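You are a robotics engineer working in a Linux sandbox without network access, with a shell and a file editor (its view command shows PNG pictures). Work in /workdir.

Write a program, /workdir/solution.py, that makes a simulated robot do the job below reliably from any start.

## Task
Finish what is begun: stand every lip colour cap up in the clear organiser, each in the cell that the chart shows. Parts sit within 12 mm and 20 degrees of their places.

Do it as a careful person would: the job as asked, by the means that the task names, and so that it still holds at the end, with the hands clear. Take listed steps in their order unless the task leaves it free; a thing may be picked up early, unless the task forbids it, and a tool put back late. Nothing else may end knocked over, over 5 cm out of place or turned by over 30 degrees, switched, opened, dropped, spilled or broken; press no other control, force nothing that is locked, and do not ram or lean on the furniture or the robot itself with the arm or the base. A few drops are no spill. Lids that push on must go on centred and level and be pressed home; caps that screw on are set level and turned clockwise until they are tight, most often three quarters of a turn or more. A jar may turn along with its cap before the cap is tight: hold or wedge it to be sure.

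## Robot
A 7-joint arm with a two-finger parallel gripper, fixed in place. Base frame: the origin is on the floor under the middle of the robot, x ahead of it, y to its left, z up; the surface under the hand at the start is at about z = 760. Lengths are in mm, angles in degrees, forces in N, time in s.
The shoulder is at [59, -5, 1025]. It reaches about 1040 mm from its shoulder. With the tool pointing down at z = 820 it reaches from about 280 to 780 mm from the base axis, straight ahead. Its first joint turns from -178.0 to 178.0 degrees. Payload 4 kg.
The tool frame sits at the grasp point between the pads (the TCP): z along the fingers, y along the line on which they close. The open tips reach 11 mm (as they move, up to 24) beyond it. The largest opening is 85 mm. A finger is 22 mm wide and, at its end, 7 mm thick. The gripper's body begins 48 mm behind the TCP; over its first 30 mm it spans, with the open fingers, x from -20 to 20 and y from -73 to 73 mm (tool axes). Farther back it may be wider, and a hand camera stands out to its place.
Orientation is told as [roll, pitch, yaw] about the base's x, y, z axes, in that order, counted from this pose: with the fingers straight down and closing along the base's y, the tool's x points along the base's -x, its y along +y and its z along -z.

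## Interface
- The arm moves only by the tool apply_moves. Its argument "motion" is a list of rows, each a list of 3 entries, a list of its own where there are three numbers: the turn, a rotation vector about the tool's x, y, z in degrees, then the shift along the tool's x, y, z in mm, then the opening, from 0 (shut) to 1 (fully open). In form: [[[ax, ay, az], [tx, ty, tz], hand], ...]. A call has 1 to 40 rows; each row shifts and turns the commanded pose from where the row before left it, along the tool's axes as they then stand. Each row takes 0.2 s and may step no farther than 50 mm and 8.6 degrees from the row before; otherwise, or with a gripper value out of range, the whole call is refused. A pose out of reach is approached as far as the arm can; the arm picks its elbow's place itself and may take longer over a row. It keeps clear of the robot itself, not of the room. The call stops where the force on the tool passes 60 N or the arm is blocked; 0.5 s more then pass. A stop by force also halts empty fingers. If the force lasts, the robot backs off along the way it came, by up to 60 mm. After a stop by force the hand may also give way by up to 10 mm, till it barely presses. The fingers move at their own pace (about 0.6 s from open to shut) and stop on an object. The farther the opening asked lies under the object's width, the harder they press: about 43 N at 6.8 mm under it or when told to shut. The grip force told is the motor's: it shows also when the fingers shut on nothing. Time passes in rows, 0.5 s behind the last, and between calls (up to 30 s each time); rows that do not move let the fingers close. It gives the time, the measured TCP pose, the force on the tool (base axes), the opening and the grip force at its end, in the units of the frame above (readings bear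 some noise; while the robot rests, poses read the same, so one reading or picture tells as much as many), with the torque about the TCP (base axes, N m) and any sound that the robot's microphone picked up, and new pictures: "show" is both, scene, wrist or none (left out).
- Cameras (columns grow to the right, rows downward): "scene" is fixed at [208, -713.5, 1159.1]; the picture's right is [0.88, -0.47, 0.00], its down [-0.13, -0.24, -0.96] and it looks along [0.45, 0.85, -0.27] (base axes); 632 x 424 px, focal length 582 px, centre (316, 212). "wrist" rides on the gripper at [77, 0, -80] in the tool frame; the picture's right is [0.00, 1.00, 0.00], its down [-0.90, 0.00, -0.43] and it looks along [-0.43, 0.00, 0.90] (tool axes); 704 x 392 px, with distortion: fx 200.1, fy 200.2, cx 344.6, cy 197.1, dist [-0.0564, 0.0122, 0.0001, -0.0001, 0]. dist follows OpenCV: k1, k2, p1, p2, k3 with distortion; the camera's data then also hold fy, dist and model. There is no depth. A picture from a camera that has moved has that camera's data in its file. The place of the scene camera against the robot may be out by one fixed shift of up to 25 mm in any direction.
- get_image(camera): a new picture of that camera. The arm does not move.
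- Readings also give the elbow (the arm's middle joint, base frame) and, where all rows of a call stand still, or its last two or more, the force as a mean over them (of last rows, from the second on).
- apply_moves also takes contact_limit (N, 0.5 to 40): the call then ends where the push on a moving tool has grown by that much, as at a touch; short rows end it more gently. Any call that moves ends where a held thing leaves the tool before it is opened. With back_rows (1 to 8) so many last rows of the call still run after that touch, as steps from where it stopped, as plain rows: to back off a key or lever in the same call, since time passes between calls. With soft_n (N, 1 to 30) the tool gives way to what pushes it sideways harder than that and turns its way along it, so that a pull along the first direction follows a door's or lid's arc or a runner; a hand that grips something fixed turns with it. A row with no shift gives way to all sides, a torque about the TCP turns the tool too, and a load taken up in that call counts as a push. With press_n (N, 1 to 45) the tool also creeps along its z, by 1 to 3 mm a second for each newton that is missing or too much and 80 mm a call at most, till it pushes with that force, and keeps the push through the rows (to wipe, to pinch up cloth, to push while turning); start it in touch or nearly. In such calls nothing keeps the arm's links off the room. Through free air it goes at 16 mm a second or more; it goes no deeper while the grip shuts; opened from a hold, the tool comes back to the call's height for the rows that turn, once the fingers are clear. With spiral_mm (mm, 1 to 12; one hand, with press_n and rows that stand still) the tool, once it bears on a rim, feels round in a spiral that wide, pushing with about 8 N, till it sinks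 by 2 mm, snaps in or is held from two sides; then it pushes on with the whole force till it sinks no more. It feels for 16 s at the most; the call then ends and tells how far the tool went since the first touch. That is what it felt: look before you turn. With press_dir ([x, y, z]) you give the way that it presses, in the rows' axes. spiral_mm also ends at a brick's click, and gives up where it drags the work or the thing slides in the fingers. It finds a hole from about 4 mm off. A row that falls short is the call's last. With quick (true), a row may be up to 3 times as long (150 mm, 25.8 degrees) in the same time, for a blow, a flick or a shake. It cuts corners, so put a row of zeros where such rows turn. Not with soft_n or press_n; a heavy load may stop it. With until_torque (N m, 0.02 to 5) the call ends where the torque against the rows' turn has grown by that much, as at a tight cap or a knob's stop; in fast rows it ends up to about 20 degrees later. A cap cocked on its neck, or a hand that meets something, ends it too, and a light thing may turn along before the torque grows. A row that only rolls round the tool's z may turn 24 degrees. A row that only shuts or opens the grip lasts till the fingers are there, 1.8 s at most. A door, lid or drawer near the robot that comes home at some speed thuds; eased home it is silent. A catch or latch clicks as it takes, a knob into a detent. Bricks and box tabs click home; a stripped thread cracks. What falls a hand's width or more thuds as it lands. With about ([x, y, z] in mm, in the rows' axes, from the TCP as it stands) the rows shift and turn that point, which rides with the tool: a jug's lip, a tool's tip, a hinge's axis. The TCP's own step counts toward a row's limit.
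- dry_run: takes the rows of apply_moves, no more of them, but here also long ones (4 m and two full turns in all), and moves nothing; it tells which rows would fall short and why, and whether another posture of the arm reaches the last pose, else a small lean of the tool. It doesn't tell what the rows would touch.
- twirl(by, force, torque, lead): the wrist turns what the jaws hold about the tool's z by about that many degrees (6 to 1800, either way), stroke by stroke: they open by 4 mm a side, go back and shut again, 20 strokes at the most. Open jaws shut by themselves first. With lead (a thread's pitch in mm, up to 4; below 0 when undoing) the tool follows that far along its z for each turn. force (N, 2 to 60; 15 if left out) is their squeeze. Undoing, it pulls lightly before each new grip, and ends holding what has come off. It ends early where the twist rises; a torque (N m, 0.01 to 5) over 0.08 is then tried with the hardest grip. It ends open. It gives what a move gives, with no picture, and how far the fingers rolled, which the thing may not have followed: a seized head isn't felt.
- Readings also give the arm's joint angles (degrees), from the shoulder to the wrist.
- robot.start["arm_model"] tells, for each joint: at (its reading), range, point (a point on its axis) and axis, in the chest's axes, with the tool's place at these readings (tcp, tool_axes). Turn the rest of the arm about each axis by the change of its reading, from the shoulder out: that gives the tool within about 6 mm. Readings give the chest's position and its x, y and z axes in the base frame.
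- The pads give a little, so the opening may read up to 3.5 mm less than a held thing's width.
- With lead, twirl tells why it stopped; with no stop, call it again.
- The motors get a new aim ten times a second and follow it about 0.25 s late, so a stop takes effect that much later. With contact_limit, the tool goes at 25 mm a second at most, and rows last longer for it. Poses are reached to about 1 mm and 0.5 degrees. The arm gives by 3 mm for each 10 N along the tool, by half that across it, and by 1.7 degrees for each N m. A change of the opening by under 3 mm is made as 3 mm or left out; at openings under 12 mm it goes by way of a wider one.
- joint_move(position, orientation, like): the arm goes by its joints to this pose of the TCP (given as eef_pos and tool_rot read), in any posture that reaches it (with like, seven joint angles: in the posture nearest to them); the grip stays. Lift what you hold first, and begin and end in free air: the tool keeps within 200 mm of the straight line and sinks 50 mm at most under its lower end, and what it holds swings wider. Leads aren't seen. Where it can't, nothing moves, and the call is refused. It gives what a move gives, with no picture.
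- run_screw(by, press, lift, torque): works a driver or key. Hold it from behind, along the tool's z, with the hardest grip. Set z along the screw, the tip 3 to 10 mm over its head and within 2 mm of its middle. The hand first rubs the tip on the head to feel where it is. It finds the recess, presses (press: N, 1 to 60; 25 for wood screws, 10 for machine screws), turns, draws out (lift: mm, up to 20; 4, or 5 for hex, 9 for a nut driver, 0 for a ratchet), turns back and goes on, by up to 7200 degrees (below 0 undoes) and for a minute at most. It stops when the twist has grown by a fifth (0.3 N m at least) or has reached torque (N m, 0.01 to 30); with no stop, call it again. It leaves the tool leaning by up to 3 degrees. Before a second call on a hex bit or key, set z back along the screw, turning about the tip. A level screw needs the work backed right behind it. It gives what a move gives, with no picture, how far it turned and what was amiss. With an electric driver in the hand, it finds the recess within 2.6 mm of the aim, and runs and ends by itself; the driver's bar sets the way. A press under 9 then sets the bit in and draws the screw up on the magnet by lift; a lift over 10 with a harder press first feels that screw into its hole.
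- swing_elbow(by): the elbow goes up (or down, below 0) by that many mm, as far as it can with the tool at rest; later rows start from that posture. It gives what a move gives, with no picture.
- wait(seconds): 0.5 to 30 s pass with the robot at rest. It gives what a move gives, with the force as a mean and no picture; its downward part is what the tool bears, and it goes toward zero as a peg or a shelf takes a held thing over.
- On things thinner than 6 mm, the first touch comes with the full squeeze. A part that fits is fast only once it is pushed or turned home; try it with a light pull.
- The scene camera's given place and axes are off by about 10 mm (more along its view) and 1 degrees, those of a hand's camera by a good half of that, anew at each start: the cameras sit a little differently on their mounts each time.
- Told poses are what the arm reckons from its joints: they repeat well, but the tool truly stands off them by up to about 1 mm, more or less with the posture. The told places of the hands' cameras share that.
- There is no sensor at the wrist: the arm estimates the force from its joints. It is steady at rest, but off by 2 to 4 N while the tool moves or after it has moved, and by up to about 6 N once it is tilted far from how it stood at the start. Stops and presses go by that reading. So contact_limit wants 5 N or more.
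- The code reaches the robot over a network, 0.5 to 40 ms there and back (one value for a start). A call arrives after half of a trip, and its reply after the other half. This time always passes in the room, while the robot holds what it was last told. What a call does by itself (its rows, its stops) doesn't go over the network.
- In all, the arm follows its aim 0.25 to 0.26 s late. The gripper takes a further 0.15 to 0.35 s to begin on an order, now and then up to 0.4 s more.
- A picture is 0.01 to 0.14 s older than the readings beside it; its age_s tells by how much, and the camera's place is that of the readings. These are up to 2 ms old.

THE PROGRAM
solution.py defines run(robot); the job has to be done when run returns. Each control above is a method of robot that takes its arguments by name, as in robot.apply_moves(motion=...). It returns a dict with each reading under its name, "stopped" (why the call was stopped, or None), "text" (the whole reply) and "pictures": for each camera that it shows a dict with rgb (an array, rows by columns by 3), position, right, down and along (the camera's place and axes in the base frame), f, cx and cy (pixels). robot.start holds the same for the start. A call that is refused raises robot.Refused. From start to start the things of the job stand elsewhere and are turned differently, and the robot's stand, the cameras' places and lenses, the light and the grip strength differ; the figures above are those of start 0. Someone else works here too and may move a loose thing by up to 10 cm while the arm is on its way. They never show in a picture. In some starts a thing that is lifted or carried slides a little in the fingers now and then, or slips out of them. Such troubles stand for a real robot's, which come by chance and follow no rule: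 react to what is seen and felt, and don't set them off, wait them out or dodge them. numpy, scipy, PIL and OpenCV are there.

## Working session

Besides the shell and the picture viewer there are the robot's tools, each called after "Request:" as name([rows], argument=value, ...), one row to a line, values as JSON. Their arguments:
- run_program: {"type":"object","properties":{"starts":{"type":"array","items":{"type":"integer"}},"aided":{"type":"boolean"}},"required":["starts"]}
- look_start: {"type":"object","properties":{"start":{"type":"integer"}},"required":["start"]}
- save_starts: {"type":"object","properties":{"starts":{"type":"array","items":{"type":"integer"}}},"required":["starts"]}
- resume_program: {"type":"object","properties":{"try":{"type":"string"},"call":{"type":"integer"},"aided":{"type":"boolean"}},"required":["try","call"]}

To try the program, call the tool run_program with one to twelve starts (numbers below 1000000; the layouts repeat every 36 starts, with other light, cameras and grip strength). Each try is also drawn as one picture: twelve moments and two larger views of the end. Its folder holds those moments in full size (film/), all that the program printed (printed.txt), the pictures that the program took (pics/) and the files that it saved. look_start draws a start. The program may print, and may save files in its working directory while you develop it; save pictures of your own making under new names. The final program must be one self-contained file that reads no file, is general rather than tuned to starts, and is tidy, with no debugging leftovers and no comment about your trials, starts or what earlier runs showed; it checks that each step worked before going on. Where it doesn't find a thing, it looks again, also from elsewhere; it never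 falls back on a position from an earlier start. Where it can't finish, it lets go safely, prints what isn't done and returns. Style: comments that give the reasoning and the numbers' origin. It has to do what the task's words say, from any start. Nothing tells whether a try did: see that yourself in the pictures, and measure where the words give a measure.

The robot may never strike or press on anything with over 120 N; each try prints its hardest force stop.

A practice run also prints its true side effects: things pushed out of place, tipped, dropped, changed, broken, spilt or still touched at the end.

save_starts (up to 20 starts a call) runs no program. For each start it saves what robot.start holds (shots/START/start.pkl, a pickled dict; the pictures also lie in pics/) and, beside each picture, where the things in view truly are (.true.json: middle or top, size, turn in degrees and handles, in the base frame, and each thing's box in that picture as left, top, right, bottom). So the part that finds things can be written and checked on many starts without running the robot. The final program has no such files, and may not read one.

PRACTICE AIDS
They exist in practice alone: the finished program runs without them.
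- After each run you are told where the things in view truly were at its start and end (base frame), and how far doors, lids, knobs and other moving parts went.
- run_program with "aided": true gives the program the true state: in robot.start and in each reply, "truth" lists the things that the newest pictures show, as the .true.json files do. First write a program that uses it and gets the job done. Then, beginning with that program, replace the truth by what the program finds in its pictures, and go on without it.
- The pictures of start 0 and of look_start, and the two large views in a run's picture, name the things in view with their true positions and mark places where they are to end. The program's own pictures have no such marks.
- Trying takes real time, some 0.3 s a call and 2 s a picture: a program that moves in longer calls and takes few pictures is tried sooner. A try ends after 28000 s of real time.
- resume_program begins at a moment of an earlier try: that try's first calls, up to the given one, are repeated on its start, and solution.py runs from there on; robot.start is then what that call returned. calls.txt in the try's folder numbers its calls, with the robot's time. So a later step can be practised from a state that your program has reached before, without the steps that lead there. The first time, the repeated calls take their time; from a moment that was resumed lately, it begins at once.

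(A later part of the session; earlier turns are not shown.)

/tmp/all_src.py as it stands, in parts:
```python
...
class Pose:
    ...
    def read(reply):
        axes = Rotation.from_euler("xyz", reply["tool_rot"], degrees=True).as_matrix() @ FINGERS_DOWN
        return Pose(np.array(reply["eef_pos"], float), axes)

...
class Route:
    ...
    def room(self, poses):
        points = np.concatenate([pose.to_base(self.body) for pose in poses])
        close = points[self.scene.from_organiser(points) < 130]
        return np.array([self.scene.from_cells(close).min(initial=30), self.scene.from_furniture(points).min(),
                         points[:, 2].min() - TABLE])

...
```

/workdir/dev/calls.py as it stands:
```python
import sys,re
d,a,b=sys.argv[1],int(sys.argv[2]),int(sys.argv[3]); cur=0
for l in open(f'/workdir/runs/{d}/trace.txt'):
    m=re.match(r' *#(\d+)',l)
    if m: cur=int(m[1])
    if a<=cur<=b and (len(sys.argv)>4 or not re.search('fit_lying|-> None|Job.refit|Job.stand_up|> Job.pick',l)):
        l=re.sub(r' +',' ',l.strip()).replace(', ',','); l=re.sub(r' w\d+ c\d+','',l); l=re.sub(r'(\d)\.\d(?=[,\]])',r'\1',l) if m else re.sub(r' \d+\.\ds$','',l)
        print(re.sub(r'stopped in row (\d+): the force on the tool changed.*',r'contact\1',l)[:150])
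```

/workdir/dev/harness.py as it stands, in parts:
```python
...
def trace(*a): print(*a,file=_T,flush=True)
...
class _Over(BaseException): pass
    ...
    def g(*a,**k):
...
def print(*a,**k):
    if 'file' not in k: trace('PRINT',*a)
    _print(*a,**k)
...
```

Request:
run_program(starts=[4,13,19,104,105,103,0,20], aided=true)

```text
start 4: the program ran to its end; ended at 1520 s after 651 calls; force stops 0; side effects: lip goldcap/cap is still touched; picture: runs/016_start4/film.png
truly, at the start (base frame, mm): clear lipstick organiser middle [479.0, -86.0, 791.0], turned -93.0 degrees; black lipstick middle [545.0, 66.0, 770.0], turned -175.0 degrees; pale pink lemon-print lip gloss middle [700.0, 7.0, 769.0], turned 54.0 degrees; lilac-cap lip gloss middle [619.0, -167.0, 769.0], turned 23.0 degrees; peach lemon-print lip gloss middle [661.0, -231.0, 769.0], turned -92.0 degrees; square pink lipstick middle [785.0, -83.0, 771.0], turned -114.0 degrees; gold-cap lip gloss middle [776.0, -246.0, 768.0], turned -90.0 degrees; crusted cream lip oil middle [683.0, 181.0, 768.0], turned 81.0 degrees; silver-cap lip gloss middle [696.0, -73.0, 768.0], turned 2.0 degrees; purple lip cream middle [581.0, -123.0, 768.0], turned -13.0 degrees; coral and pink lip tint middle [620.0, 15.0, 768.0], turned -161.0 degrees; flower-cap lip gloss middle [606.0, 2.0, 767.0], turned 16.0 degrees; red-striped lip tint middle [631.0, -145.0, 769.0], turned 24.0 degrees; crusted white lip tint middle [687.0, 162.0, 766.0], turned 82.0 degrees; clear pink lip gloss middle [709.0, -144.0, 768.0], turned -96.0 degrees; short pink black-cap lip gloss middle [672.0, 125.0, 768.0], turned 83.0 degrees
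truly, at the end (base frame, mm): clear lipstick organiser middle [479.0, -86.0, 791.0], turned -93.0 degrees; black lipstick middle [444.0, -23.0, 776.0], turned -113.0 degrees; pale pink lemon-print lip gloss middle [443.0, -47.0, 786.0], turned -94.0 degrees; lilac-cap lip gloss middle [442.0, -71.0, 788.0], turned -95.0 degrees; peach lemon-print lip gloss middle [441.0, -96.0, 788.0], turned -112.0 degrees; square pink lipstick middle [440.0, -122.0, 776.0], turned -93.0 degrees; gold-cap lip gloss middle [652.0, -207.0, 932.0], turned 97.0 degrees; crusted cream lip oil middle [468.0, -22.0, 796.0], turned -167.0 degrees; silver-cap lip gloss middle [468.0, -46.0, 803.0], turned -95.0 degrees; purple lip cream middle [467.0, -73.0, 808.0], turned -132.0 degrees; coral and pink lip tint middle [466.0, -97.0, 807.0], turned -92.0 degrees; crusted white lip tint middle [493.0, -24.0, 813.0], turned 68.0 degrees; clear pink lip gloss middle [494.0, -47.0, 823.0], turned -94.0 degrees; pink-cap lip gloss middle [489.0, -149.0, 825.0], turned -92.0 degrees; square silver lip gloss middle [519.0, -25.0, 829.0], turned -93.0 degrees; square beige lip gloss middle [518.0, -49.0, 831.0], turned -92.0 degrees
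Looking again: short, black cap was hemmed in.
Looking again: short, black cap was hemmed in.
Looking again: long, black cap was hemmed in.
Looking again: the arm finds no way.
Looking again: the arm finds no way.
Looking again: the arm finds no way.
Looking again: the arm finds no way.
Looking again: the arm finds no way.
Looking again: the arm finds no way.
Looking again: the arm finds no way.
Looking again: the arm finds no way.
Looking again: the arm finds no way.
Looking again: the arm finds no way.
Looking again: the arm finds no way.
Looking again: the arm finds no way.
Looking again: the arm finds no way.
Looking again: the arm finds no way.
Looking again: the arm finds no way.
Looking again: the arm finds no way.
Looking again: the arm finds no way.
Looking again: the arm finds no way.
Looking again: the arm finds no way.
Looking again: the arm finds no way.
Looking again: the arm finds no way.
DEV BUDGET OVER

start 13: the program ran to its end; ended at 1593 s after 668 calls; force stops 0; side effects: none; picture: runs/016_start13/film.png
truly, at the start (base frame, mm): clear lipstick organiser middle [478.0, 102.0, 791.0], turned -94.0 degrees; black lipstick middle [568.0, 135.0, 770.0], turned -166.0 degrees; pale pink lemon-print lip gloss middle [611.0, 59.0, 769.0], turned 76.0 degrees; lilac-cap lip gloss middle [619.0, -67.0, 769.0], turned 22.0 degrees; peach lemon-print lip gloss middle [787.0, -50.0, 769.0], turned -97.0 degrees; square pink lipstick middle [671.0, -107.0, 771.0], turned -98.0 degrees; gold-cap lip gloss middle [759.0, -145.0, 768.0], turned -80.0 degrees; crusted cream lip oil middle [683.0, 281.0, 768.0], turned 81.0 degrees; silver-cap lip gloss middle [638.0, -18.0, 768.0], turned 24.0 degrees; purple lip cream middle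 [578.0, -55.0, 768.0], turned -14.0 degrees; coral and pink lip tint middle [620.0, 115.0, 768.0], turned -161.0 degrees; flower-cap lip gloss middle [606.0, 101.0, 767.0], turned 15.0 degrees; red-striped lip tint middle [631.0, -46.0, 769.0], turned 23.0 degrees; crusted white lip tint middle [687.0, 262.0, 766.0], turned 82.0 degrees; clear pink lip gloss middle [758.0, -7.0, 768.0], turned -86.0 degrees; short pink black-cap lip gloss middle [672.0, 224.0, 768.0], turned 83.0 degrees
truly, at the end (base frame, mm): clear lipstick organiser middle [478.0, 102.0, 791.0], turned -94.0 degrees; black lipstick middle [574.0, 136.0, 770.0], turned -166.0 degrees; pale pink lemon-print lip gloss middle [606.0, 34.0, 769.0], turned -101.0 degrees; lilac-cap lip gloss middle [720.0, 25.0, 769.0], turned 116.0 degrees; peach lemon-print lip gloss middle [787.0, -50.0, 769.0], turned -97.0 degrees; square pink lipstick middle [671.0, -107.0, 771.0], turned -98.0 degrees; gold-cap lip gloss middle [759.0, -145.0, 768.0], turned -80.0 degrees; crusted cream lip oil middle [471.0, 165.0, 796.0], turned 163.0 degrees; silver-cap lip gloss middle [468.0, 143.0, 803.0], turned -64.0 degrees; purple lip cream middle [467.0, 116.0, 808.0], turned -135.0 degrees; coral and pink lip tint middle [465.0, 91.0, 807.0], turned -96.0 degrees; flower-cap lip gloss middle [698.0, -56.0, 767.0], turned -95.0 degrees; red-striped lip tint middle [461.0, 40.0, 789.0], turned 99.0 degrees; crusted white lip tint middle [497.0, 163.0, 813.0], turned 178.0 degrees; clear pink lip gloss middle [494.0, 138.0, 823.0], turned -94.0 degrees; short pink black-cap lip gloss middle [492.0, 113.0, 806.0], turned -24.0 degrees
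Looking again: long, black cap was hemmed in.
Looking again: short, black cap was hemmed in.
Looking again: short, black cap was hemmed in.
Looking again: short, black cap is no longer where it was.
Looking again: short, black cap is no longer where it was.
Looking again: short, black cap is no longer where it was.
Looking again: short, black cap was hemmed in.
Looking again: red stripes is no longer where it was.
Looking again: coral and pink was hemmed in.
Looking again: flowers on the cap is no longer where it was.
DEV BUDGET OVER

start 19: the program ran to its end; ended at 1611 s after 624 calls; force stops 0; side effects: lip block is still touched; lip block/cap is still touched; picture: runs/016_start19/film.png
truly, at the start (base frame, mm): clear lipstick organiser middle [697.0, -36.0, 791.0], turned -91.0 degrees; black lipstick middle [542.0, 67.0, 770.0], turned 175.0 degrees; pale pink lemon-print lip gloss middle [611.0, -41.0, 769.0], turned 76.0 degrees; lilac-cap lip gloss middle [613.0, -166.0, 769.0], turned 32.0 degrees; peach lemon-print lip gloss middle [698.0, -191.0, 769.0], turned -97.0 degrees; square pink lipstick middle [671.0, -207.0, 771.0], turned -98.0 degrees; gold-cap lip gloss middle [715.0, -261.0, 768.0], turned -85.0 degrees; crusted cream lip oil middle [683.0, 181.0, 768.0], turned 81.0 degrees; silver-cap lip gloss middle [638.0, -118.0, 768.0], turned 24.0 degrees; purple lip cream middle [531.0, -109.0, 768.0], turned -7.0 degrees; coral and pink lip tint middle [620.0, 15.0, 768.0], turned -161.0 degrees; flower-cap lip gloss middle [606.0, 1.0, 767.0], turned 15.0 degrees; red-striped lip tint middle [631.0, -146.0, 769.0], turned 24.0 degrees; crusted white lip tint middle [687.0, 162.0, 766.0], turned 82.0 degrees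; clear pink lip gloss middle [712.0, -139.0, 768.0], turned -93.0 degrees; short pink black-cap lip gloss middle [672.0, 124.0, 768.0], turned 83.0 degrees
truly, at the end (base frame, mm): clear lipstick organiser middle [697.0, -36.0, 791.0], turned -91.0 degrees; black lipstick middle [661.0, 28.0, 776.0], turned -113.0 degrees; pale pink lemon-print lip gloss middle [661.0, 3.0, 786.0], turned -91.0 degrees; lilac-cap lip gloss middle [659.0, -21.0, 788.0], turned 109.0 degrees; peach lemon-print lip gloss middle [660.0, -49.0, 788.0], turned -120.0 degrees; square pink lipstick middle [672.0, -224.0, 840.0], turned -97.0 degrees; gold-cap lip gloss middle [715.0, -261.0, 768.0], turned -85.0 degrees; silver-cap lip gloss middle [686.0, 4.0, 803.0], turned -80.0 degrees; purple lip cream middle [685.0, -22.0, 808.0], turned -117.0 degrees; coral and pink lip tint middle [685.0, -49.0, 807.0], turned -90.0 degrees; flower-cap lip gloss middle [685.0, -75.0, 804.0], turned -91.0 degrees; red-striped lip tint middle [684.0, -99.0, 789.0], turned 163.0 degrees; clear pink lip gloss middle [698.0, -124.0, 768.0], turned 84.0 degrees; long red black-cap lip gloss middle [710.0, -48.0, 813.0], turned -92.0 degrees; frosted-cap lip tint middle [710.0, -71.0, 824.0], turned -91.0 degrees; pink-cap lip gloss middle [710.0, -99.0, 825.0], turned -92.0 degrees
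Looking again: long, all pink slipped out of the fingers.
Looking again: long, all pink is out of reach.
Looking again: long, all pink is out of reach.
Looking again: long, all pink is out of reach.
Looking again: long, all pink is out of reach.
Looking again: long, all pink is out of reach.
Looking again: long, all pink is out of reach.
Looking again: long, all pink is out of reach.
Looking again: long, all pink is out of reach.
Looking again: long, all pink is out of reach.
Looking again: long, all pink is out of reach.
Looking again: long, all pink is out of reach.
Looking again: long, all pink is out of reach.
Looking again: square pink lipstick slipped out of the fingers.
Looking again: peach, lemon was hemmed in.
DEV BUDGET OVER

start 104: the program ran to its end; ended at 1606 s after 650 calls; force stops 0; side effects: none; picture: runs/016_start104/film.png
truly, at the start (base frame, mm): clear lipstick organiser middle [697.0, 64.0, 791.0], turned -91.0 degrees; black lipstick middle [527.0, 122.0, 770.0], turned -177.0 degrees; pale pink lemon-print lip gloss middle [611.0, 59.0, 769.0], turned 76.0 degrees; lilac-cap lip gloss middle [619.0, -67.0, 769.0], turned 22.0 degrees; peach lemon-print lip gloss middle [699.0, -91.0, 769.0], turned -97.0 degrees; square pink lipstick middle [615.0, -133.0, 771.0], turned -113.0 degrees; gold-cap lip gloss middle [732.0, -154.0, 768.0], turned -97.0 degrees; crusted cream lip oil middle [683.0, 281.0, 768.0], turned 81.0 degrees; silver-cap lip gloss middle [638.0, -18.0, 768.0], turned 24.0 degrees; purple lip cream middle [545.0, -51.0, 768.0], turned -7.0 degrees; coral and pink lip tint middle [620.0, 115.0, 768.0], turned -161.0 degrees; flower-cap lip gloss middle [606.0, 101.0, 767.0], turned 15.0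 degrees; red-striped lip tint middle [631.0, -46.0, 769.0], turned 24.0 degrees; crusted white lip tint middle [687.0, 262.0, 766.0], turned 82.0 degrees; clear pink lip gloss middle [709.0, -44.0, 768.0], turned -96.0 degrees; short pink black-cap lip gloss middle [672.0, 224.0, 768.0], turned 83.0 degrees
truly, at the end (base frame, mm): clear lipstick organiser middle [697.0, 64.0, 791.0], turned -91.0 degrees; black lipstick middle [662.0, 126.0, 776.0], turned -109.0 degrees; pale pink lemon-print lip gloss middle [661.0, 104.0, 786.0], turned -103.0 degrees; lilac-cap lip gloss middle [659.0, 76.0, 788.0], turned -89.0 degrees; peach lemon-print lip gloss middle [660.0, 52.0, 788.0], turned -110.0 degrees; square pink lipstick middle [659.0, 27.0, 776.0], turned -91.0 degrees; gold-cap lip gloss middle [694.0, -117.0, 768.0], turned 80.0 degrees; crusted cream lip oil middle [686.0, 127.0, 796.0], turned 106.0 degrees; silver-cap lip gloss middle [686.0, 104.0, 803.0], turned -71.0 degrees; purple lip cream middle [685.0, 76.0, 808.0], turned -131.0 degrees; coral and pink lip tint middle [684.0, 52.0, 807.0], turned -81.0 degrees; flower-cap lip gloss middle [684.0, 24.0, 804.0], turned -91.0 degrees; red-striped lip tint middle [684.0, 2.0, 789.0], turned -142.0 degrees; crusted white lip tint middle [713.0, 127.0, 813.0], turned 88.0 degrees; clear pink lip gloss middle [710.0, 102.0, 823.0], turned -93.0 degrees; short pink black-cap lip gloss middle [711.0, 78.0, 806.0], turned -59.0 degrees
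Looking again: short, black cap was hemmed in.
Looking again: short, black cap was hemmed in.
Looking again: slim white, crusted was hemmed in.
Looking again: slim white, crusted was hemmed in.
Looking again: slim white, crusted was hemmed in.
Looking again: flowers on the cap slipped out of the fingers.
Looking again: the arm finds no way.
DEV BUDGET OVER

start 105: the program ran to its end; ended at 1502 s after 613 calls; force stops 0; side effects: lip lemon2/cap is still touched; picture: runs/016_start105/film.png
truly, at the start (base frame, mm): clear lipstick organiser middle [697.0, 14.0, 791.0], turned -91.0 degrees; black lipstick middle [556.0, 107.0, 770.0], turned -157.0 degrees; pale pink lemon-print lip gloss middle [611.0, 9.0, 769.0], turned 76.0 degrees; lilac-cap lip gloss middle [621.0, -140.0, 769.0], turned 16.0 degrees; peach lemon-print lip gloss middle [698.0, -141.0, 769.0], turned -97.0 degrees; square pink lipstick middle [671.0, -157.0, 771.0], turned -98.0 degrees; gold-cap lip gloss middle [705.0, -207.0, 768.0], turned -81.0 degrees; crusted cream lip oil middle [546.0, 228.0, 768.0], turned 119.0 degrees; silver-cap lip gloss middle [638.0, -68.0, 768.0], turned 24.0 degrees; purple lip cream middle [531.0, -72.0, 768.0], turned -35.0 degrees; coral and pink lip tint middle [620.0, 65.0, 768.0], turned -161.0 degrees; flower-cap lip gloss middle [606.0, 51.0, 767.0], turned 15.0 degrees; red-striped lip tint middle [631.0, -96.0, 769.0], turned 24.0 degrees; crusted white lip tint middle [687.0, 212.0, 766.0], turned 82.0 degrees; clear pink lip gloss middle [709.0, -94.0, 768.0], turned -96.0 degrees; short pink black-cap lip gloss middle [672.0, 174.0, 768.0], turned 83.0 degrees
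truly, at the end (base frame, mm): clear lipstick organiser middle [697.0, 14.0, 791.0], turned -91.0 degrees; black lipstick middle [661.0, 77.0, 776.0], turned -109.0 degrees; pale pink lemon-print lip gloss middle [660.0, 51.0, 786.0], turned -91.0 degrees; lilac-cap lip gloss middle [617.0, -224.0, 769.0], turned 70.0 degrees; peach lemon-print lip gloss middle [656.0, 238.0, 838.0], turned 122.0 degrees; square pink lipstick middle [671.0, -167.0, 771.0], turned -98.0 degrees; gold-cap lip gloss middle [705.0, -207.0, 768.0], turned -81.0 degrees; crusted cream lip oil middle [687.0, 77.0, 796.0], turned -92.0 degrees; silver-cap lip gloss middle [685.0, 54.0, 803.0], turned -141.0 degrees; purple lip cream middle [685.0, 24.0, 808.0], turned -130.0 degrees; coral and pink lip tint middle [687.0, -2.0, 807.0], turned -93.0 degrees; flower-cap lip gloss middle [683.0, -24.0, 804.0], turned -92.0 degrees; red-striped lip tint middle [682.0, -49.0, 789.0], turned 142.0 degrees; clear pink lip gloss middle [709.0, 52.0, 823.0], turned -92.0 degrees; long red black-cap lip gloss middle [710.0, 1.0, 813.0], turned -5.0 degrees; frosted-cap lip tint middle [708.0, -24.0, 824.0], turned 162.0 degrees
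Looking again: short, black cap was hemmed in.
Looking again: short, black cap was hemmed in.
Looking again: short, black cap was hemmed in.
Looking again: red stripes was hemmed in.
Looking again: red stripes was hemmed in.
Looking again: peach, lemon was hemmed in.
DEV BUDGET OVER

start 103: the program ran to its end; ended at 1506 s after 608 calls; force stops 0; side effects: lip blush/cap is still touched; picture: runs/016_start103/film.png
truly, at the start (base frame, mm): clear lipstick organiser middle [729.0, -38.0, 791.0], turned -92.0 degrees; black lipstick middle [542.0, 50.0, 770.0], turned 180.0 degrees; pale pink lemon-print lip gloss middle [611.0, -41.0, 769.0], turned 76.0 degrees; lilac-cap lip gloss middle [619.0, -167.0, 769.0], turned 22.0 degrees; peach lemon-print lip gloss middle [698.0, -191.0, 769.0], turned -97.0 degrees; square pink lipstick middle [686.0, -259.0, 771.0], turned -90.0 degrees; gold-cap lip gloss middle [797.0, -227.0, 768.0], turned -92.0 degrees; crusted cream lip oil middle [683.0, 181.0, 768.0], turned 81.0 degrees; silver-cap lip gloss middle [638.0, -118.0, 768.0], turned 24.0 degrees; purple lip cream middle [570.0, -177.0, 768.0], turned 2.0 degrees; coral and pink lip tint middle [620.0, 15.0, 768.0], turned -161.0 degrees; flower-cap lip gloss middle [606.0, 1.0, 767.0], turned 15.0 degrees; red-striped lip tint middle [631.0, -146.0, 769.0], turned 24.0 degrees; crusted white lip tint middle [687.0, 162.0, 766.0], turned 82.0 degrees; clear pink lip gloss middle [709.0, -144.0, 768.0], turned -96.0 degrees; short pink black-cap lip gloss middle [672.0, 124.0, 768.0], turned 83.0 degrees
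truly, at the end (base frame, mm): clear lipstick organiser middle [729.0, -38.0, 791.0], turned -92.0 degrees; black lipstick middle [693.0, 27.0, 776.0], turned -113.0 degrees; pale pink lemon-print lip gloss middle [693.0, 0.0, 786.0], turned -161.0 degrees; lilac-cap lip gloss middle [691.0, -25.0, 801.0], turned -91.0 degrees; peach lemon-print lip gloss middle [691.0, -51.0, 788.0], turned -120.0 degrees; square pink lipstick middle [686.0, -259.0, 771.0], turned -90.0 degrees; gold-cap lip gloss middle [797.0, -227.0, 768.0], turned -92.0 degrees; crusted cream lip oil middle [718.0, 25.0, 796.0], turned -165.0 degrees; silver-cap lip gloss middle [718.0, 0.0, 803.0], turned -88.0 degrees; purple lip cream middle [717.0, -25.0, 808.0], turned -177.0 degrees; coral and pink lip tint middle [716.0, -51.0, 807.0], turned -152.0 degrees; flower-cap lip gloss middle [715.0, -74.0, 804.0], turned -91.0 degrees; red-striped lip tint middle [714.0, -100.0, 789.0], turned 55.0 degrees; crusted white lip tint middle [743.0, 24.0, 813.0], turned -25.0 degrees; clear pink lip gloss middle [742.0, -3.0, 823.0], turned -81.0 degrees; long red black-cap lip gloss middle [742.0, -50.0, 813.0], turned -111.0 degrees
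Looking again: short, black cap was hemmed in.
Looking again: short, black cap was hemmed in.
Looking again: short, black cap slipped out of the fingers.
Looking again: long, black cap was hemmed in.
Looking again: long, black cap was hemmed in.
Looking again: red stripes is no longer where it was.
Looking again: red, silver cap slipped out of the fingers.
Looking again: pale pink, lemon slipped out of the fingers.
Looking again: the arm was stopped on its way.
DEV BUDGET OVER

start 0: the program ran to its end; ended at 1535 s after 636 calls; force stops 0; side effects: lip block/cap is still touched; picture: runs/016_start0/film.png
truly, at the start (base frame, mm): clear lipstick organiser middle [527.0, 24.0, 791.0], turned -90.0 degrees; pale pink lemon-print lip gloss middle [661.0, -41.0, 769.0], turned 76.0 degrees; lilac-cap lip gloss middle [669.0, -167.0, 769.0], turned 22.0 degrees; peach lemon-print lip gloss middle [849.0, -190.0, 769.0], turned -119.0 degrees; square pink lipstick middle [771.0, -102.0, 771.0], turned -122.0 degrees; gold-cap lip gloss middle [811.0, -258.0, 768.0], turned -80.0 degrees; crusted cream lip oil middle [733.0, 181.0, 768.0], turned 81.0 degrees; silver-cap lip gloss middle [688.0, -118.0, 768.0], turned 24.0 degrees; purple lip cream middle [584.0, -141.0, 768.0], turned -45.0 degrees; coral and pink lip tint middle [670.0, 15.0, 768.0], turned -161.0 degrees; flower-cap lip gloss middle [656.0, 1.0, 767.0], turned 15.0 degrees; red-striped lip tint middle [681.0, -146.0, 769.0], turned 24.0 degrees; crusted white lip tint middle [737.0, 162.0, 766.0], turned 82.0 degrees; clear pink lip gloss middle [783.0, -44.0, 768.0], turned -103.0 degrees; short pink black-cap lip gloss middle [722.0, 124.0, 768.0], turned 83.0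 degrees; long red black-cap lip gloss middle [740.0, 139.0, 768.0], turned 83.0 degrees
truly, at the end (base frame, mm): clear lipstick organiser middle [527.0, 24.0, 791.0], turned -90.0 degrees; black lipstick middle [489.0, 86.0, 776.0], turned -127.0 degrees; pale pink lemon-print lip gloss middle [491.0, 62.0, 786.0], turned -53.0 degrees; lilac-cap lip gloss middle [490.0, 36.0, 788.0], turned -91.0 degrees; peach lemon-print lip gloss middle [489.0, 11.0, 788.0], turned -95.0 degrees; square pink lipstick middle [488.0, -14.0, 822.0], turned -90.0 degrees; gold-cap lip gloss middle [811.0, -258.0, 768.0], turned -80.0 degrees; crusted cream lip oil middle [515.0, 87.0, 796.0], turned -69.0 degrees; silver-cap lip gloss middle [514.0, 65.0, 803.0], turned -90.0 degrees; purple lip cream middle [515.0, 38.0, 808.0], turned -130.0 degrees; coral and pink lip tint middle [515.0, 11.0, 807.0], turned -129.0 degrees; flower-cap lip gloss middle [516.0, -13.0, 804.0], turned -90.0 degrees; red-striped lip tint middle [515.0, -39.0, 789.0], turned -103.0 degrees; crusted white lip tint middle [540.0, 88.0, 813.0], turned -91.0 degrees; clear pink lip gloss middle [541.0, 61.0, 823.0], turned -90.0 degrees; short pink black-cap lip gloss middle [540.0, 37.0, 806.0], turned -107.0 degrees
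Looking again: short, black cap was hemmed in.
Looking again: short, black cap was hemmed in.
Looking again: long, black cap slipped out of the fingers.
Looking again: the arm finds no way.
DEV BUDGET OVER

start 20: the program ran to its end; ended at 1564 s after 624 calls; force stops 0; side effects: none; picture: runs/016_start20/film.png
truly, at the start (base frame, mm): clear lipstick organiser middle [747.0, 14.0, 791.0], turned -91.0 degrees; black lipstick middle [576.0, -21.0, 770.0], turned -174.0 degrees; pale pink lemon-print lip gloss middle [661.0, 9.0, 769.0], turned 76.0 degrees; lilac-cap lip gloss middle [669.0, -117.0, 769.0], turned 22.0 degrees; peach lemon-print lip gloss middle [748.0, -141.0, 769.0], turned -97.0 degrees; square pink lipstick middle [668.0, -177.0, 771.0], turned -96.0 degrees; gold-cap lip gloss middle [793.0, -206.0, 768.0], turned -95.0 degrees; crusted cream lip oil middle [733.0, 231.0, 768.0], turned 81.0 degrees; silver-cap lip gloss middle [688.0, -68.0, 768.0], turned 24.0 degrees; purple lip cream middle [630.0, -106.0, 768.0], turned -11.0 degrees; coral and pink lip tint middle [670.0, 65.0, 768.0], turned -161.0 degrees; flower-cap lip gloss middle [613.0, 70.0, 767.0], turned 15.0 degrees; red-striped lip tint middle [681.0, -96.0, 769.0], turned 24.0 degrees; crusted white lip tint middle [737.0, 212.0, 766.0], turned 82.0 degrees; clear pink lip gloss middle [763.0, -91.0, 768.0], turned -95.0 degrees; short pink black-cap lip gloss middle [722.0, 174.0, 768.0], turned 83.0 degrees
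truly, at the end (base frame, mm): clear lipstick organiser middle [749.0, 14.0, 791.0], turned -90.0 degrees; black lipstick middle [713.0, 78.0, 776.0], turned -112.0 degrees; pale pink lemon-print lip gloss middle [712.0, 53.0, 786.0], turned -49.0 degrees; lilac-cap lip gloss middle [631.0, 326.0, 769.0], turned 118.0 degrees; peach lemon-print lip gloss middle [645.0, -225.0, 769.0], turned 69.0 degrees; square pink lipstick middle [668.0, -177.0, 771.0], turned -96.0 degrees; gold-cap lip gloss middle [793.0, -206.0, 768.0], turned -95.0 degrees; crusted cream lip oil middle [737.0, 76.0, 796.0], turned -30.0 degrees; silver-cap lip gloss middle [738.0, 55.0, 803.0], turned -101.0 degrees; purple lip cream middle [737.0, 29.0, 808.0], turned -131.0 degrees; coral and pink lip tint middle [738.0, 2.0, 807.0], turned -110.0 degrees; flower-cap lip gloss middle [737.0, -22.0, 804.0], turned -90.0 degrees; red-striped lip tint middle [737.0, -47.0, 789.0], turned 146.0 degrees; crusted white lip tint middle [763.0, 78.0, 813.0], turned 59.0 degrees; clear pink lip gloss middle [761.0, 52.0, 823.0], turned -105.0 degrees; long red black-cap lip gloss middle [762.0, 2.0, 813.0], turned -157.0 degrees
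Looking again: square silver stands wrongly, out of the fingers' reach.
Looking again: square silver stands wrongly, out of the fingers' reach.
Looking again: square silver stands wrongly, out of the fingers' reach.
Looking again: square silver stands wrongly, out of the fingers' reach.
Looking again: short, black cap was hemmed in.
Looking again: short, black cap was hemmed in.
Looking again: red stripes was hemmed in.
Looking again: red, silver cap slipped out of the fingers.
Looking again: black lipstick slipped out of the fingers.
Looking again: peach, lemon slipped out of the fingers.
DEV BUDGET OVER
```

```bash
cd /workdir; ls -la runs/016*/log.pkl | awk '{print $5,$9}'; cat > dev/pr.sh <<'E'
#!/bin/bash
# PRINT lines with the call number before them
for d in "$@"; do echo "== $d"; awk '/^ *#[0-9]/{n=$1; w=$3} /^PRINT/{sub("PRINT Looking again: ","");print n, w, $0}' runs/$d/trace.txt | uniq -f2 -c | cut -c5-110; done
E
chmod +x dev/pr.sh; dev/pr.sh 016_start{4,104,0,103}; for d in 4 104 0; do n=$(grep -n -m1 "finds no way" runs/016_start$d/trace.txt | cut -d: -f1); sed -n "$((n-9)),$((n))p" runs/016_start$d/trace.txt | sed 's/  */ /g;s/, /,/g' | cut -c1-190; echo; done
```

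```text
16229280 runs/016_start0/log.pkl
19441929 runs/016_start103/log.pkl
21302253 runs/016_start104/log.pkl
21166564 runs/016_start105/log.pkl
19500862 runs/016_start13/log.pkl
22767534 runs/016_start19/log.pkl
18381859 runs/016_start20/log.pkl
19062120 runs/016_start4/log.pkl
== 016_start4
  2 #84 w339 short, black cap was hemmed in.
  1 #141 w599 long, black cap was hemmed in.
 21 #588 w2520 the arm finds no way.
  1 #649 w2704 PRINT DEV BUDGET OVER
== 016_start104
  2 #85 w337 short, black cap was hemmed in.
  3 #183 w726 slim white, crusted was hemmed in.
  1 #451 w1895 flowers on the cap slipped out of the fingers.
  1 #637 w2664 the arm finds no way.
  1 #650 w2701 PRINT DEV BUDGET OVER
== 016_start0
  2 #85 w365 short, black cap was hemmed in.
  1 #155 w654 long, black cap slipped out of the fingers.
  1 #593 w2535 the arm finds no way.
  1 #633 w2700 PRINT DEV BUDGET OVER
== 016_start103
  2 #83 w368 short, black cap was hemmed in.
  1 #122 w561 short, black cap slipped out of the fingers.
  2 #157 w715 long, black cap was hemmed in.
  1 #329 w1520 red stripes is no longer where it was.
  1 #472 w2168 red, silver cap slipped out of the fingers.
  1 #521 w2353 pale pink, lemon slipped out of the fingers.
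  1 #522 w2355 the arm was stopped on its way.
  1 #608 w2705 PRINT DEV BUDGET OVER
>> Job.insert 
 turned_in_hand -> None 0.0s
 seating -> (17.00,0.00) 0.1s
 Route.plan -> ((P[ 589.1 -215.2 946.3][ -0.2 62.1 -173.7]),[ 3.8 -4.6 38.2 139.2 -30.5 23.4 -121.9],(P[ 359.5 -124.1 946.7][ 0. -27.9 -2.7],P[ 397.3 -137.1 946.7][ 0. -27.9 -2.7],P[ 397.3 -
 #586 apply w2517 c1436 [589.7,-214.7,946.5] [0.1,61.9,-173.7] F [-1.1,2.1,-2.5] g 16.5 24.9 J [ -30 33 19 124 -115 58 150] 
 Route.plan -> ((P[ 561.5 -204.4 946.5][ 0.1 61.9 -173.7]),[ -32.4 1.5 0. 125.7 -26.9 30.8 -129.8],(P[ 425.7 -146.9 981.7][ 0. -27.9 -2.7],P[ 425.7 -146.9 896.7][ 0. -27.9 -2.7])) 0.1s
 #587 apply w2518 c1437 [561.4,-204.5,947.1] [0.1,61.9,-173.6] F [0.4,0.7,0.1] g 16.5 24.3 J [ -31 32 20 129 -114 60 153] 
 Route.plan -> ((P[ 533.2 -194.2 947.1][ 0.1 61.9 -173.6]),[ -32.4 1.5 0. 125.7 -26.9 30.8 -129.8],(P[ 425.7 -146.9 981.7][ 0. -27.9 -2.7],P[ 425.7 -146.9 896.7][ 0. -27.9 -2.7])) 0.1s
 #588 apply w2520 c1438 [533.6,-194.7,946.4] [0.1,61.9,-173.7] F [0.1,1.8,-1.4] g 16.5 24.6 J [ -32 30 21 134 -114 62 157] 
PRINT Looking again: the arm finds no way.

> Job.advance brown,gold cap
 standing_grip -> G(P[ 632.9 -107. 781.5][ 0. 62. 170.2] w24.5 room3.0 cost0.0) 0.0s
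>> Job.aim <brown,gold cap [ 679.8 -115. 768.2] h170.2 z0.00> G(P[ 632.9 -107. 781.5][ 0. 62. 170.2] w24.5 room3.0 cost0.0)
 Route.plan -> ((P[ 666.9 -113.9 951.8][ 0.3 11.6 -9.7]),[-11.5 42.3 -0. 138.4 1.7 -62.7 0. ],(P[ 603.4 -102. 876.5][ 0. 62. 170.2],P[ 632.9 -107. 826.5][ 0. 62. 170.2])) 1.5s
 #635 apply w2655 c1572 [668.6,-113.7,952.2] [0.3,11.9,-9.6] F [-2.0,0.5,1.6] g 26.4 0.1 J [ -4 62 34 24 -29 109 -171] 
 Route.plan -> ((P[ 708. -120.4 977.2][ 0.3 1.9 -9.6]),[-11.5 35.2 0. 138. 1.8 -55.2 -0.2],(P[ 603.4 -102. 911.5][ 0. 62. 170.2],P[ 632.9 -107. 826.5][ 0. 62. 170.2])) 1.3s
 #636 apply w2659 c1574 [707.2,-120.1,977.9] [0.3,1.9,-9.6] F [-1.0,1.6,1.8] g 26.4 0.0 J [ -4 59 34 26 -29 101 -171] 
 Route.plan -> ((P[ 677.6 -115.1 1137.9][ 0.3 -8.1 -9.6]),[-11.3 47.2 -0. 132.6 1.5 -61.8 -0. ],(P[ 632.9 -107. 851.5][ 0. 62. 170.2],P[ 632.9 -107. 826.5][ 0. 62. 170.2])) 1.8s
 #637 apply w2664 c1578 [677.7,-115.1,1137.2] [0.4,-8.2,-9.6] F [0.0,1.0,1.1] g 26.4 0.1 J [ -3 45 35 25 -28 105 -172] 
PRINT Looking again: the arm finds no way.

 standing_grip -> None 0.0s
 carrying_grip -> G(P[ 787.6 -112.8 786.7][ 0. 12. 147.6] w28.0 room3.0 cost0.1) 0.1s
>> Job.aim <square pink lipstick [ 791.8 -115.5 770. ] h-32.4 z0.00> G(P[ 787.6 -112.8 786.7][ 0. 12. 147.6] w28.0 room3.0 cost0.1)
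 Route.plan -> ((P[447.1 33.8 943.5][ 0.1 -27.9 0. ]),[ -6.6 61.6 -0. 40.3 5.6 67.3 -27.4],(P[ 787.6 -112.8 856.7][ 0. 12. 147.6],P[ 787.6 -112.8 831.7][ 0. 12. 147.6])) 0.5s
 #591 apply w2532 c1437 [446.7,33.6,943.2] [0.0,-27.9,0.1] F [1.3,-0.7,0.1] g 21.8 0.1 J [113 -12 99 134 49 23 127] 
 Route.plan -> ((P[446.7 33.6 968.2][ 0. -27.9 0.1]),[ -6.6 61.6 -0. 40.3 5.6 67.3 -27.4],(P[ 787.6 -112.8 856.7][ 0. 12. 147.6],P[ 787.6 -112.8 831.7][ 0. 12. 147.6])) 0.1s
 #592 apply w2534 c1438 [446.8,33.3,968.6] [0.1,-27.9,0.1] F [1.2,-0.5,0.2] g 21.8 0.1 J [ 99 -13 82 131 42 29 133] 
 Route.plan -> ((P[486.7 36.3 968.6][ 0.1 -27.9 0.1]),[ -6.6 61.6 -0. 40.3 5.6 67.3 -27.4],(P[ 787.6 -112.8 856.7][ 0. 12. 147.6],P[ 787.6 -112.8 831.7][ 0. 12. 147.6])) 0.1s
 #593 apply w2535 c1439 [487.0,36.5,968.4] [-0.1,-28.1,0.1] F [-0.1,-0.8,0.4] g 21.8 0.0 J [118 -18 99 126 51 32 127] 
PRINT Looking again: the arm finds no way.
```

```bash
cd /workdir; dev/pr.sh 016_start{13,19,20,105} | grep -v BUDGET; for d in 0 19 20 103 104; do grep -n "slipped" runs/016_start$d/trace.txt | cut -d: -f1 | while read n; do echo "-- $d"; sed -n "$((n-12)),$((n+2))p" runs/016_start$d/trace.txt | grep "#\|Job.take\|PRINT" | tail -6 | sed 's/  */ /g;s/, /,/g;s/ w[0-9]* / /;s/J \[.*\] //;s/\.[0-9]\([],]\)/\1/g' | cut -c1-120; done; done
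```

```text
== 016_start13
  1 #68 w280 long, black cap was hemmed in.
  2 #87 w361 short, black cap was hemmed in.
  3 #120 w508 short, black cap is no longer where it was.
  1 #171 w753 short, black cap was hemmed in.
  1 #389 w1680 red stripes is no longer where it was.
  1 #465 w2010 coral and pink was hemmed in.
  1 #512 w2193 flowers on the cap is no longer where it was.
== 016_start19
  1 #147 w579 long, all pink slipped out of the fingers.
 12 #169 w676 long, all pink is out of reach.
  1 #537 w2365 square pink lipstick slipped out of the fingers.
  1 #556 w2433 peach, lemon was hemmed in.
== 016_start20
  4 #15 w96 square silver stands wrongly, out of the fingers' reach.
  2 #150 w691 short, black cap was hemmed in.
  1 #352 w1609 red stripes was hemmed in.
  1 #370 w1694 red, silver cap slipped out of the fingers.
  1 #568 w2478 black lipstick slipped out of the fingers.
  1 #619 w2683 peach, lemon slipped out of the fingers.
== 016_start105
  3 #70 w309 short, black cap was hemmed in.
  2 #289 w1285 red stripes was hemmed in.
  1 #576 w2553 peach, lemon was hemmed in.
-- 0
 #151 apply c396 [698,155,791] [-18,0,166] F [-1,-0,4] g 15.4 42.3 
 #152 apply c397 [698,155,832] [-17,-0,166] F [0,-1,0] g 15.4 42.9 PIC 
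 #153 apply c398 [668,149,857] [-17,-0,166] F [0,0,2] g 15.4 42.7 
 #154 joint c400 [598,314,861] [-18,-0,-151] F [0,-0,0] g 14.7 43.0 
 #155 apply c402 [599,314,826] [-18,0,-151] F [0,0,1] g 0.0 34.0 STOP stopped in row 3: the held thing left the tool; th
PRINT Looking again: long,black cap slipped out of the fingers.
-- 19
>> Job.take <long,all pink [ 721. -141.7 768. ] h-1.6 z0.00> G(P[ 690.1 -144.3 787][-10. 0. 178] w24.0 room3.0 cost0.1)
 #144 apply c365 [690,-144,814] [-10,0,178] F [0,-1,0] g 24.4 0.1 
 #145 apply c367 [689,-144,787] [-10,0,178] F [0,-0,0] g 24.4 0.1 
 #146 apply c368 [689,-144,788] [-10,0,178] F [0,-0,0] g 16.1 20.8 
 #147 apply c369 [690,-144,833] [-10,0,178] F [-0,-2,-1] g 0.0 16.9 PIC STOP stopped in row 3: the held thing left the t
PRINT Looking again: long,all pink slipped out of the fingers.
-- 19
>> Job.take <square pink lipstick [ 695. -209.7 770. ] h-7.8 z0.00> G(P[ 656.8 -204.4 784][ 0. 0. 172] w28.0 room3.0 cos
 #534 apply c1388 [656,-204,810] [0,0,172] F [-0,-1,-1] g 27.6 0.0 
 #535 apply c1390 [656,-204,784] [0,0,172] F [-0,-2,1] g 27.6 0.1 
 #536 apply c1391 [656,-204,785] [0,-0,172] F [0,-2,0] g 20.0 20.8 
 #537 apply c1392 [656,-204,830] [0,-0,172] F [1,-1,-1] g 10.3 2.3 PIC 
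PRINT Looking again: square pink lipstick slipped out of the fingers.
-- 20
>> Job.take <red,silver cap [680.4 -50.4 767] h109.8 z0.00> G(P[668.4 -21.3 786][ 0. -12. 109] w20.0 room1.0 cost1.8)
 #367 apply c968 [668,-21,812] [0,-12,109] F [0,0,-1] g 19.9 0.1 
 #368 apply c970 [668,-20,785] [0,-12,109] F [0,0,-0] g 19.9 0.1 
 #369 apply c971 [668,-20,786] [0,-12,109] F [0,0,-2] g 15.1 30.7 
 #370 apply c972 [667,-21,832] [-0,-12,109] F [0,2,-1] g 0.0 24.6 PIC STOP stopped in row 3: the held thing left the too
PRINT Looking again: red,silver cap slipped out of the fingers.
-- 20
>> Job.take <black lipstick [ 648.4 -219.6 770. ] h160.3 z0.00> G(P[ 607.8 -205. 781][ 0. 62. 160] w28.0 room3.0 cost0.0
 #565 apply c1426 [607,-204,807] [0,61,161] F [0,0,-0] g 28.1 0.0 
 #566 apply c1428 [607,-205,781] [-0,62,160] F [0,1,-0] g 28.1 0.0 
 #567 apply c1429 [607,-206,781] [-0,62,160] F [0,1,0] g 20.4 30.8 
 #568 apply c1430 [607,-204,826] [-0,62,160] F [-0,0,-0] g 0.0 23.1 PIC STOP stopped in row 3: the held thing left the t
PRINT Looking again: black lipstick slipped out of the fingers.
-- 20
>> Job.take <peach,lemon [ 649.1 -219. 769. ] h161.4 z0.00> G(P[ 614.5 -207.4 781][ 0. 62. 161] w26.0 room3.0 cost0.0)
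 #616 apply c1549 [615,-207,808] [-0,62,161] F [0,1,1] g 26.4 0.0 
 #617 apply c1551 [614,-206,781] [-0,62,161] F [0,0,1] g 26.4 0.0 
 #618 apply c1552 [614,-206,781] [-0,62,161] F [-0,-0,-0] g 18.4 30.2 
 #619 apply c1553 [614,-207,826] [-0,62,161] F [0,0,-1] g 0.0 21.8 PIC STOP stopped in row 3: the held thing left the to
PRINT Looking again: peach,lemon slipped out of the fingers.
-- 103
>> Job.take <short,black cap [653.9 117.9 768. ] h174.2 z0.00> G(P[611.1 122.3 781][ 0. 62. 174] w24.0 room3.0 cost0.0)
 #119 apply c323 [611,122,807] [-0,61,173] F [2,0,-0] g 23.6 0.1 
 #120 apply c325 [611,121,781] [0,62,174] F [3,2,1] g 23.6 0.1 
 #121 apply c326 [611,121,781] [0,62,174] F [3,3,1] g 16.1 20.4 
 #122 apply c327 [610,122,825] [0,62,174] F [2,2,-2] g 0.0 16.3 PIC STOP stopped in row 3: the held thing left the tool;
PRINT Looking again: short,black cap slipped out of the fingers.
-- 103
>> Job.take <red,silver cap [634.6 289.1 767] h-157.4 z0.00> G(P[582.9 267.5 781][ 0. 62. -157] w23.0 room3.0 cost0.0)
 #469 apply c1178 [582,266,807] [0,62,-157] F [2,1,0] g 23.6 0.0 
 #470 apply c1180 [583,268,781] [-0,61,-158] F [1,1,0] g 23.6 0.9 
 #471 apply c1181 [583,268,781] [-0,61,-158] F [2,2,0] g 15.6 20.1 
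 #472 apply c1182 [583,267,826] [0,61,-157] F [1,0,-1] g 0.0 16.0 PIC STOP stopped in row 3: the held thing left the too
PRINT Looking again: red,silver cap slipped out of the fingers.
-- 103
 #517 apply c1291 [601,275,807] [-0,61,-157] F [2,2,0] g 25.9 0.0 
 #518 apply c1293 [601,275,781] [0,62,-156] F [1,0,0] g 25.9 0.0 
 #519 apply c1294 [601,275,781] [0,62,-156] F [1,0,0] g 18.4 19.8 
 #520 apply c1295 [602,276,825] [0,61,-156] F [1,1,-1] g 18.4 20.4 PIC 
 #521 apply c1297 [638,292,851] [0,62,-156] F [2,0,-1] g 0.0 15.8 STOP stopped in row 3: the held thing left the tool; t
PRINT Looking again: pale pink,lemon slipped out of the fingers.
-- 104
 #447 apply c1100 [514,378,807] [-0,62,-143] F [-1,0,2] g 21.2 0.1 
 #448 apply c1102 [515,378,781] [-0,62,-143] F [-1,-0,3] g 21.2 0.1 
 #449 apply c1103 [515,378,781] [-0,62,-143] F [-1,-0,3] g 13.6 22.9 
 #450 apply c1104 [515,379,826] [-0,62,-144] F [-1,1,0] g 13.6 22.8 PIC 
 #451 apply c1106 [515,378,851] [-0,62,-144] F [-1,1,1] g 0.0 16.5 STOP stopped in row 2: the held thing left the tool; 
PRINT Looking again: flowers on the cap slipped out of the fingers.
```

```bash
cd /workdir; python dev/calls.py 016_start103 521 524 | cut -c1-200; cat > dev/takes.py <<'E'
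exec(open('/workdir/dev/lib.py').read())
# all takes with room<2: outcome, depth reached, neighbours' true shifts
import re
for d in sys.argv[1:]:
    L=open(f'/workdir/runs/{d}/trace.txt').read().split('\n')
    for i,l in enumerate(L):
        m=re.search(r'Job.take <(.*?) \[.*G\(P\[(.*?)\]\[(.*?)\] w(.*?) room(.*?) cost',l)
        if not m or float(m[5])>=1.9: continue
        C=[x for x in L[i+1:i+9] if x.lstrip().startswith('#')][:3]; z=float(m[2].split()[2]); out=next((x[20:] for x in L[i+1:i+8] if 'PRINT' in x),'ok')
        zs=[float(re.search(r'\[(.*?)\]',c)[1].split(',')[2])-z for c in C]; g=[re.search(r' g ([\d.]+)',c)[1] for c in C]
        print(d[9:],C[0].split()[0],m[1][:12],'rot',np.array(m[3].split(),float).round()[:2],'w',m[4],'room',m[5],'dz %.1f'%zs[1],'STOP' if 'STOP' in C[1] else '',g[2],out[-14:])
E
python dev/takes.py 016_start{0,4,13,19,20,103,104,105}
```

```text
#521 apply [638,292,851] [0,62,-156] F [2,0,-1] g 0.0 15.8 J [ 30 48 0 120 -8 -51 2] STOP stopped in row 3: the held thing left the tool; the commande
PRINT Looking again: pale pink,lemon slipped out of the fingers.
> Job.survey
Route.plan -> ((),[-19.8 12.4 -0. 110.3 -10.6 38.9 27. ],(P[ 500. -120. 975.][ 0. 20. 180.]))
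#522 joint [638,292,851] [0,62,-156] F [2,1,0] g 0.0 15.7 J [ 30 48 0 120 -8 -51 2] STOP the held thing left the tool; the commanded pose is now the m
PRINT Looking again: the arm was stopped on its way.
> Job.survey
Route.plan -> ((),[-28.9 14.5 -0. 107.4 -14.5 41.3 38.4],(P[ 491.8 -179.7 975. ][ 0. 20. 180.],P[ 520. -190. 975.][ 0. 20. 180.]))
#523 joint [654,-1,887] [8,38,-168] F [0,1,-0] g 0.0 16.2 J [ 1 31 1 114 -6 -4 14]
#524 joint [492,-179,975] [-0,20,-179] F [0,1,-1] g 0.0 15.6 J [-30 14 -1 108 -14 41 39]
0 #81 short, black rot [0. 0.] w 16.0 room -4.0 dz 69.8  15.7 was hemmed in.
0 #100 short, black rot [0. 0.] w 21.0 room 0.6 dz 7.0 STOP 53.8 was hemmed in.
0 #149 long, black  rot [-18.  -0.] w 20.0 room -1.0 dz 1.7  15.4 ok
0 #188 slim white,  rot [  0. -12.] w 20.5 room 0.0 dz 69.9  20.5 ok
0 #332 red, silver  rot [0. 0.] w 18.0 room -1.0 dz -0.3  15.4 ok
0 #390 flowers on t rot [  0. -12.] w 19.5 room 1.4 dz 0.5  13.4 ok
4 #82 short, black rot [0. 0.] w 16.0 room -4.0 dz 8.9 STOP 15.5 was hemmed in.
4 #101 short, black rot [0. 0.] w 22.0 room 1.2 dz 8.3 STOP 54.5 was hemmed in.
4 #139 long, black  rot [  0. -12.] w 20.0 room 0.0 dz 4.3  52.5 was hemmed in.
4 #177 slim white,  rot [  0. -12.] w 18.5 room 1.6 dz -0.5  12.9 ok
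4 #529 square pink  rot [ 12. -35.] w 28.0 room -3.1 dz 69.9  28.1 ok
13 #64 long, black  rot [0. 0.] w 11.0 room -3.0 dz 69.9  10.7 was hemmed in.
13 #83 short, black rot [0. 0.] w 16.0 room -4.1 dz 70.2  15.5 was hemmed in.
13 #102 short, black rot [0. 0.] w 21.0 room 1.0 dz 8.0 STOP 21.1 was hemmed in.
13 #377 red, silver  rot [ 0. 12.] w 17.0 room -2.2 dz -0.1  15.2 ok
13 #463 coral and pi rot [0. 0.] w 19.0 room -1.0 dz 8.1 STOP 51.4 was hemmed in.
19 #20 square beige rot [0. 0.] w 20.0 room 0.7 dz -0.5  12.0 ok
19 #65 long, black  rot [ -0. -12.] w 20.0 room -0.8 dz 70.3  20.5 ok
19 #114 slim white,  rot [  0. -25.] w 16.5 room -0.3 dz 0.0  12.9 ok
19 #161 red, silver  rot [ 0. 12.] w 21.0 room 1.7 dz 0.4  15.2 ok
19 #554 peach, lemon rot [0. 0.] w 20.0 room -2.1 dz 11.9 STOP 52.4 was hemmed in.
20 #88 square beige rot [0. 0.] w 19.0 room 1.0 dz -1.0  12.0 ok
20 #148 short, black rot [0. 0.] w 16.0 room -4.0 dz 12.0 STOP 15.6 was hemmed in.
20 #170 short, black rot [0. 0.] w 16.0 room -4.0 dz 11.5 STOP 48.0 was hemmed in.
20 #350 red stripes rot [0. 0.] w 18.0 room -4.0 dz 12.1 STOP 30.4 was hemmed in.
20 #367 red, silver  rot [  0. -12.] w 20.0 room 1.0 dz -0.9  15.1 f the fingers.
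103 #20 square beige rot [0. 0.] w 20.0 room 1.6 dz 0.1  12.0 ok
103 #81 short, black rot [0. 0.] w 17.0 room -3.1 dz 14.5 STOP 16.8 was hemmed in.
103 #100 short, black rot [  0. -12.] w 19.0 room -1.7 dz 6.5  50.9 was hemmed in.
103 #153 long, black  rot [0. 0.] w 18.0 room -2.9 dz 69.6  18.0 was hemmed in.
103 #174 long, black  rot [  0. -25.] w 20.0 room -0.1 dz 3.6  52.4 was hemmed in.
103 #318 red, silver  rot [0. 0.] w 16.0 room -0.9 dz -0.1  15.1 ok
103 #344 red stripes rot [0. 0.] w 24.0 room 1.5 dz -0.7  18.0 ok
104 #81 short, black rot [0. 0.] w 16.0 room -4.0 dz 70.4  15.7 was hemmed in.
104 #181 slim white,  rot [  0. -12.] w 15.5 room -1.9 dz 7.1 STOP 15.9 was hemmed in.
104 #200 slim white,  rot [0. 0.] w 15.5 room -1.7 dz 8.1 STOP 15.7 was hemmed in.
104 #219 slim white,  rot [0. 0.] w 15.5 room -1.2 dz 8.4 STOP 47.3 was hemmed in.
104 #331 red, silver  rot [0. 0.] w 18.0 room -1.0 dz 0.9  15.1 ok
105 #21 square beige rot [0. 0.] w 19.0 room 0.5 dz 0.2  12.0 ok
105 #66 short, black rot [0. 0.] w 16.0 room -4.0 dz 69.5  16.3 was hemmed in.
105 #85 short, black rot [0. 0.] w 21.0 room 0.2 dz 7.1 STOP 20.7 was hemmed in.
105 #153 slim white,  rot [0. 0.] w 16.5 room -0.4 dz 2.2  12.3 ok
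105 #287 red stripes rot [0. 0.] w 20.0 room -2.0 dz 12.7 STOP 20.3 was hemmed in.
105 #306 red stripes rot [0. 0.] w 19.0 room -3.0 dz 11.7 STOP 18.8 was hemmed in.
105 #574 peach, lemon rot [0. 0.] w 21.0 room -1.0 dz 12.6 STOP 43.1 was hemmed in.
```

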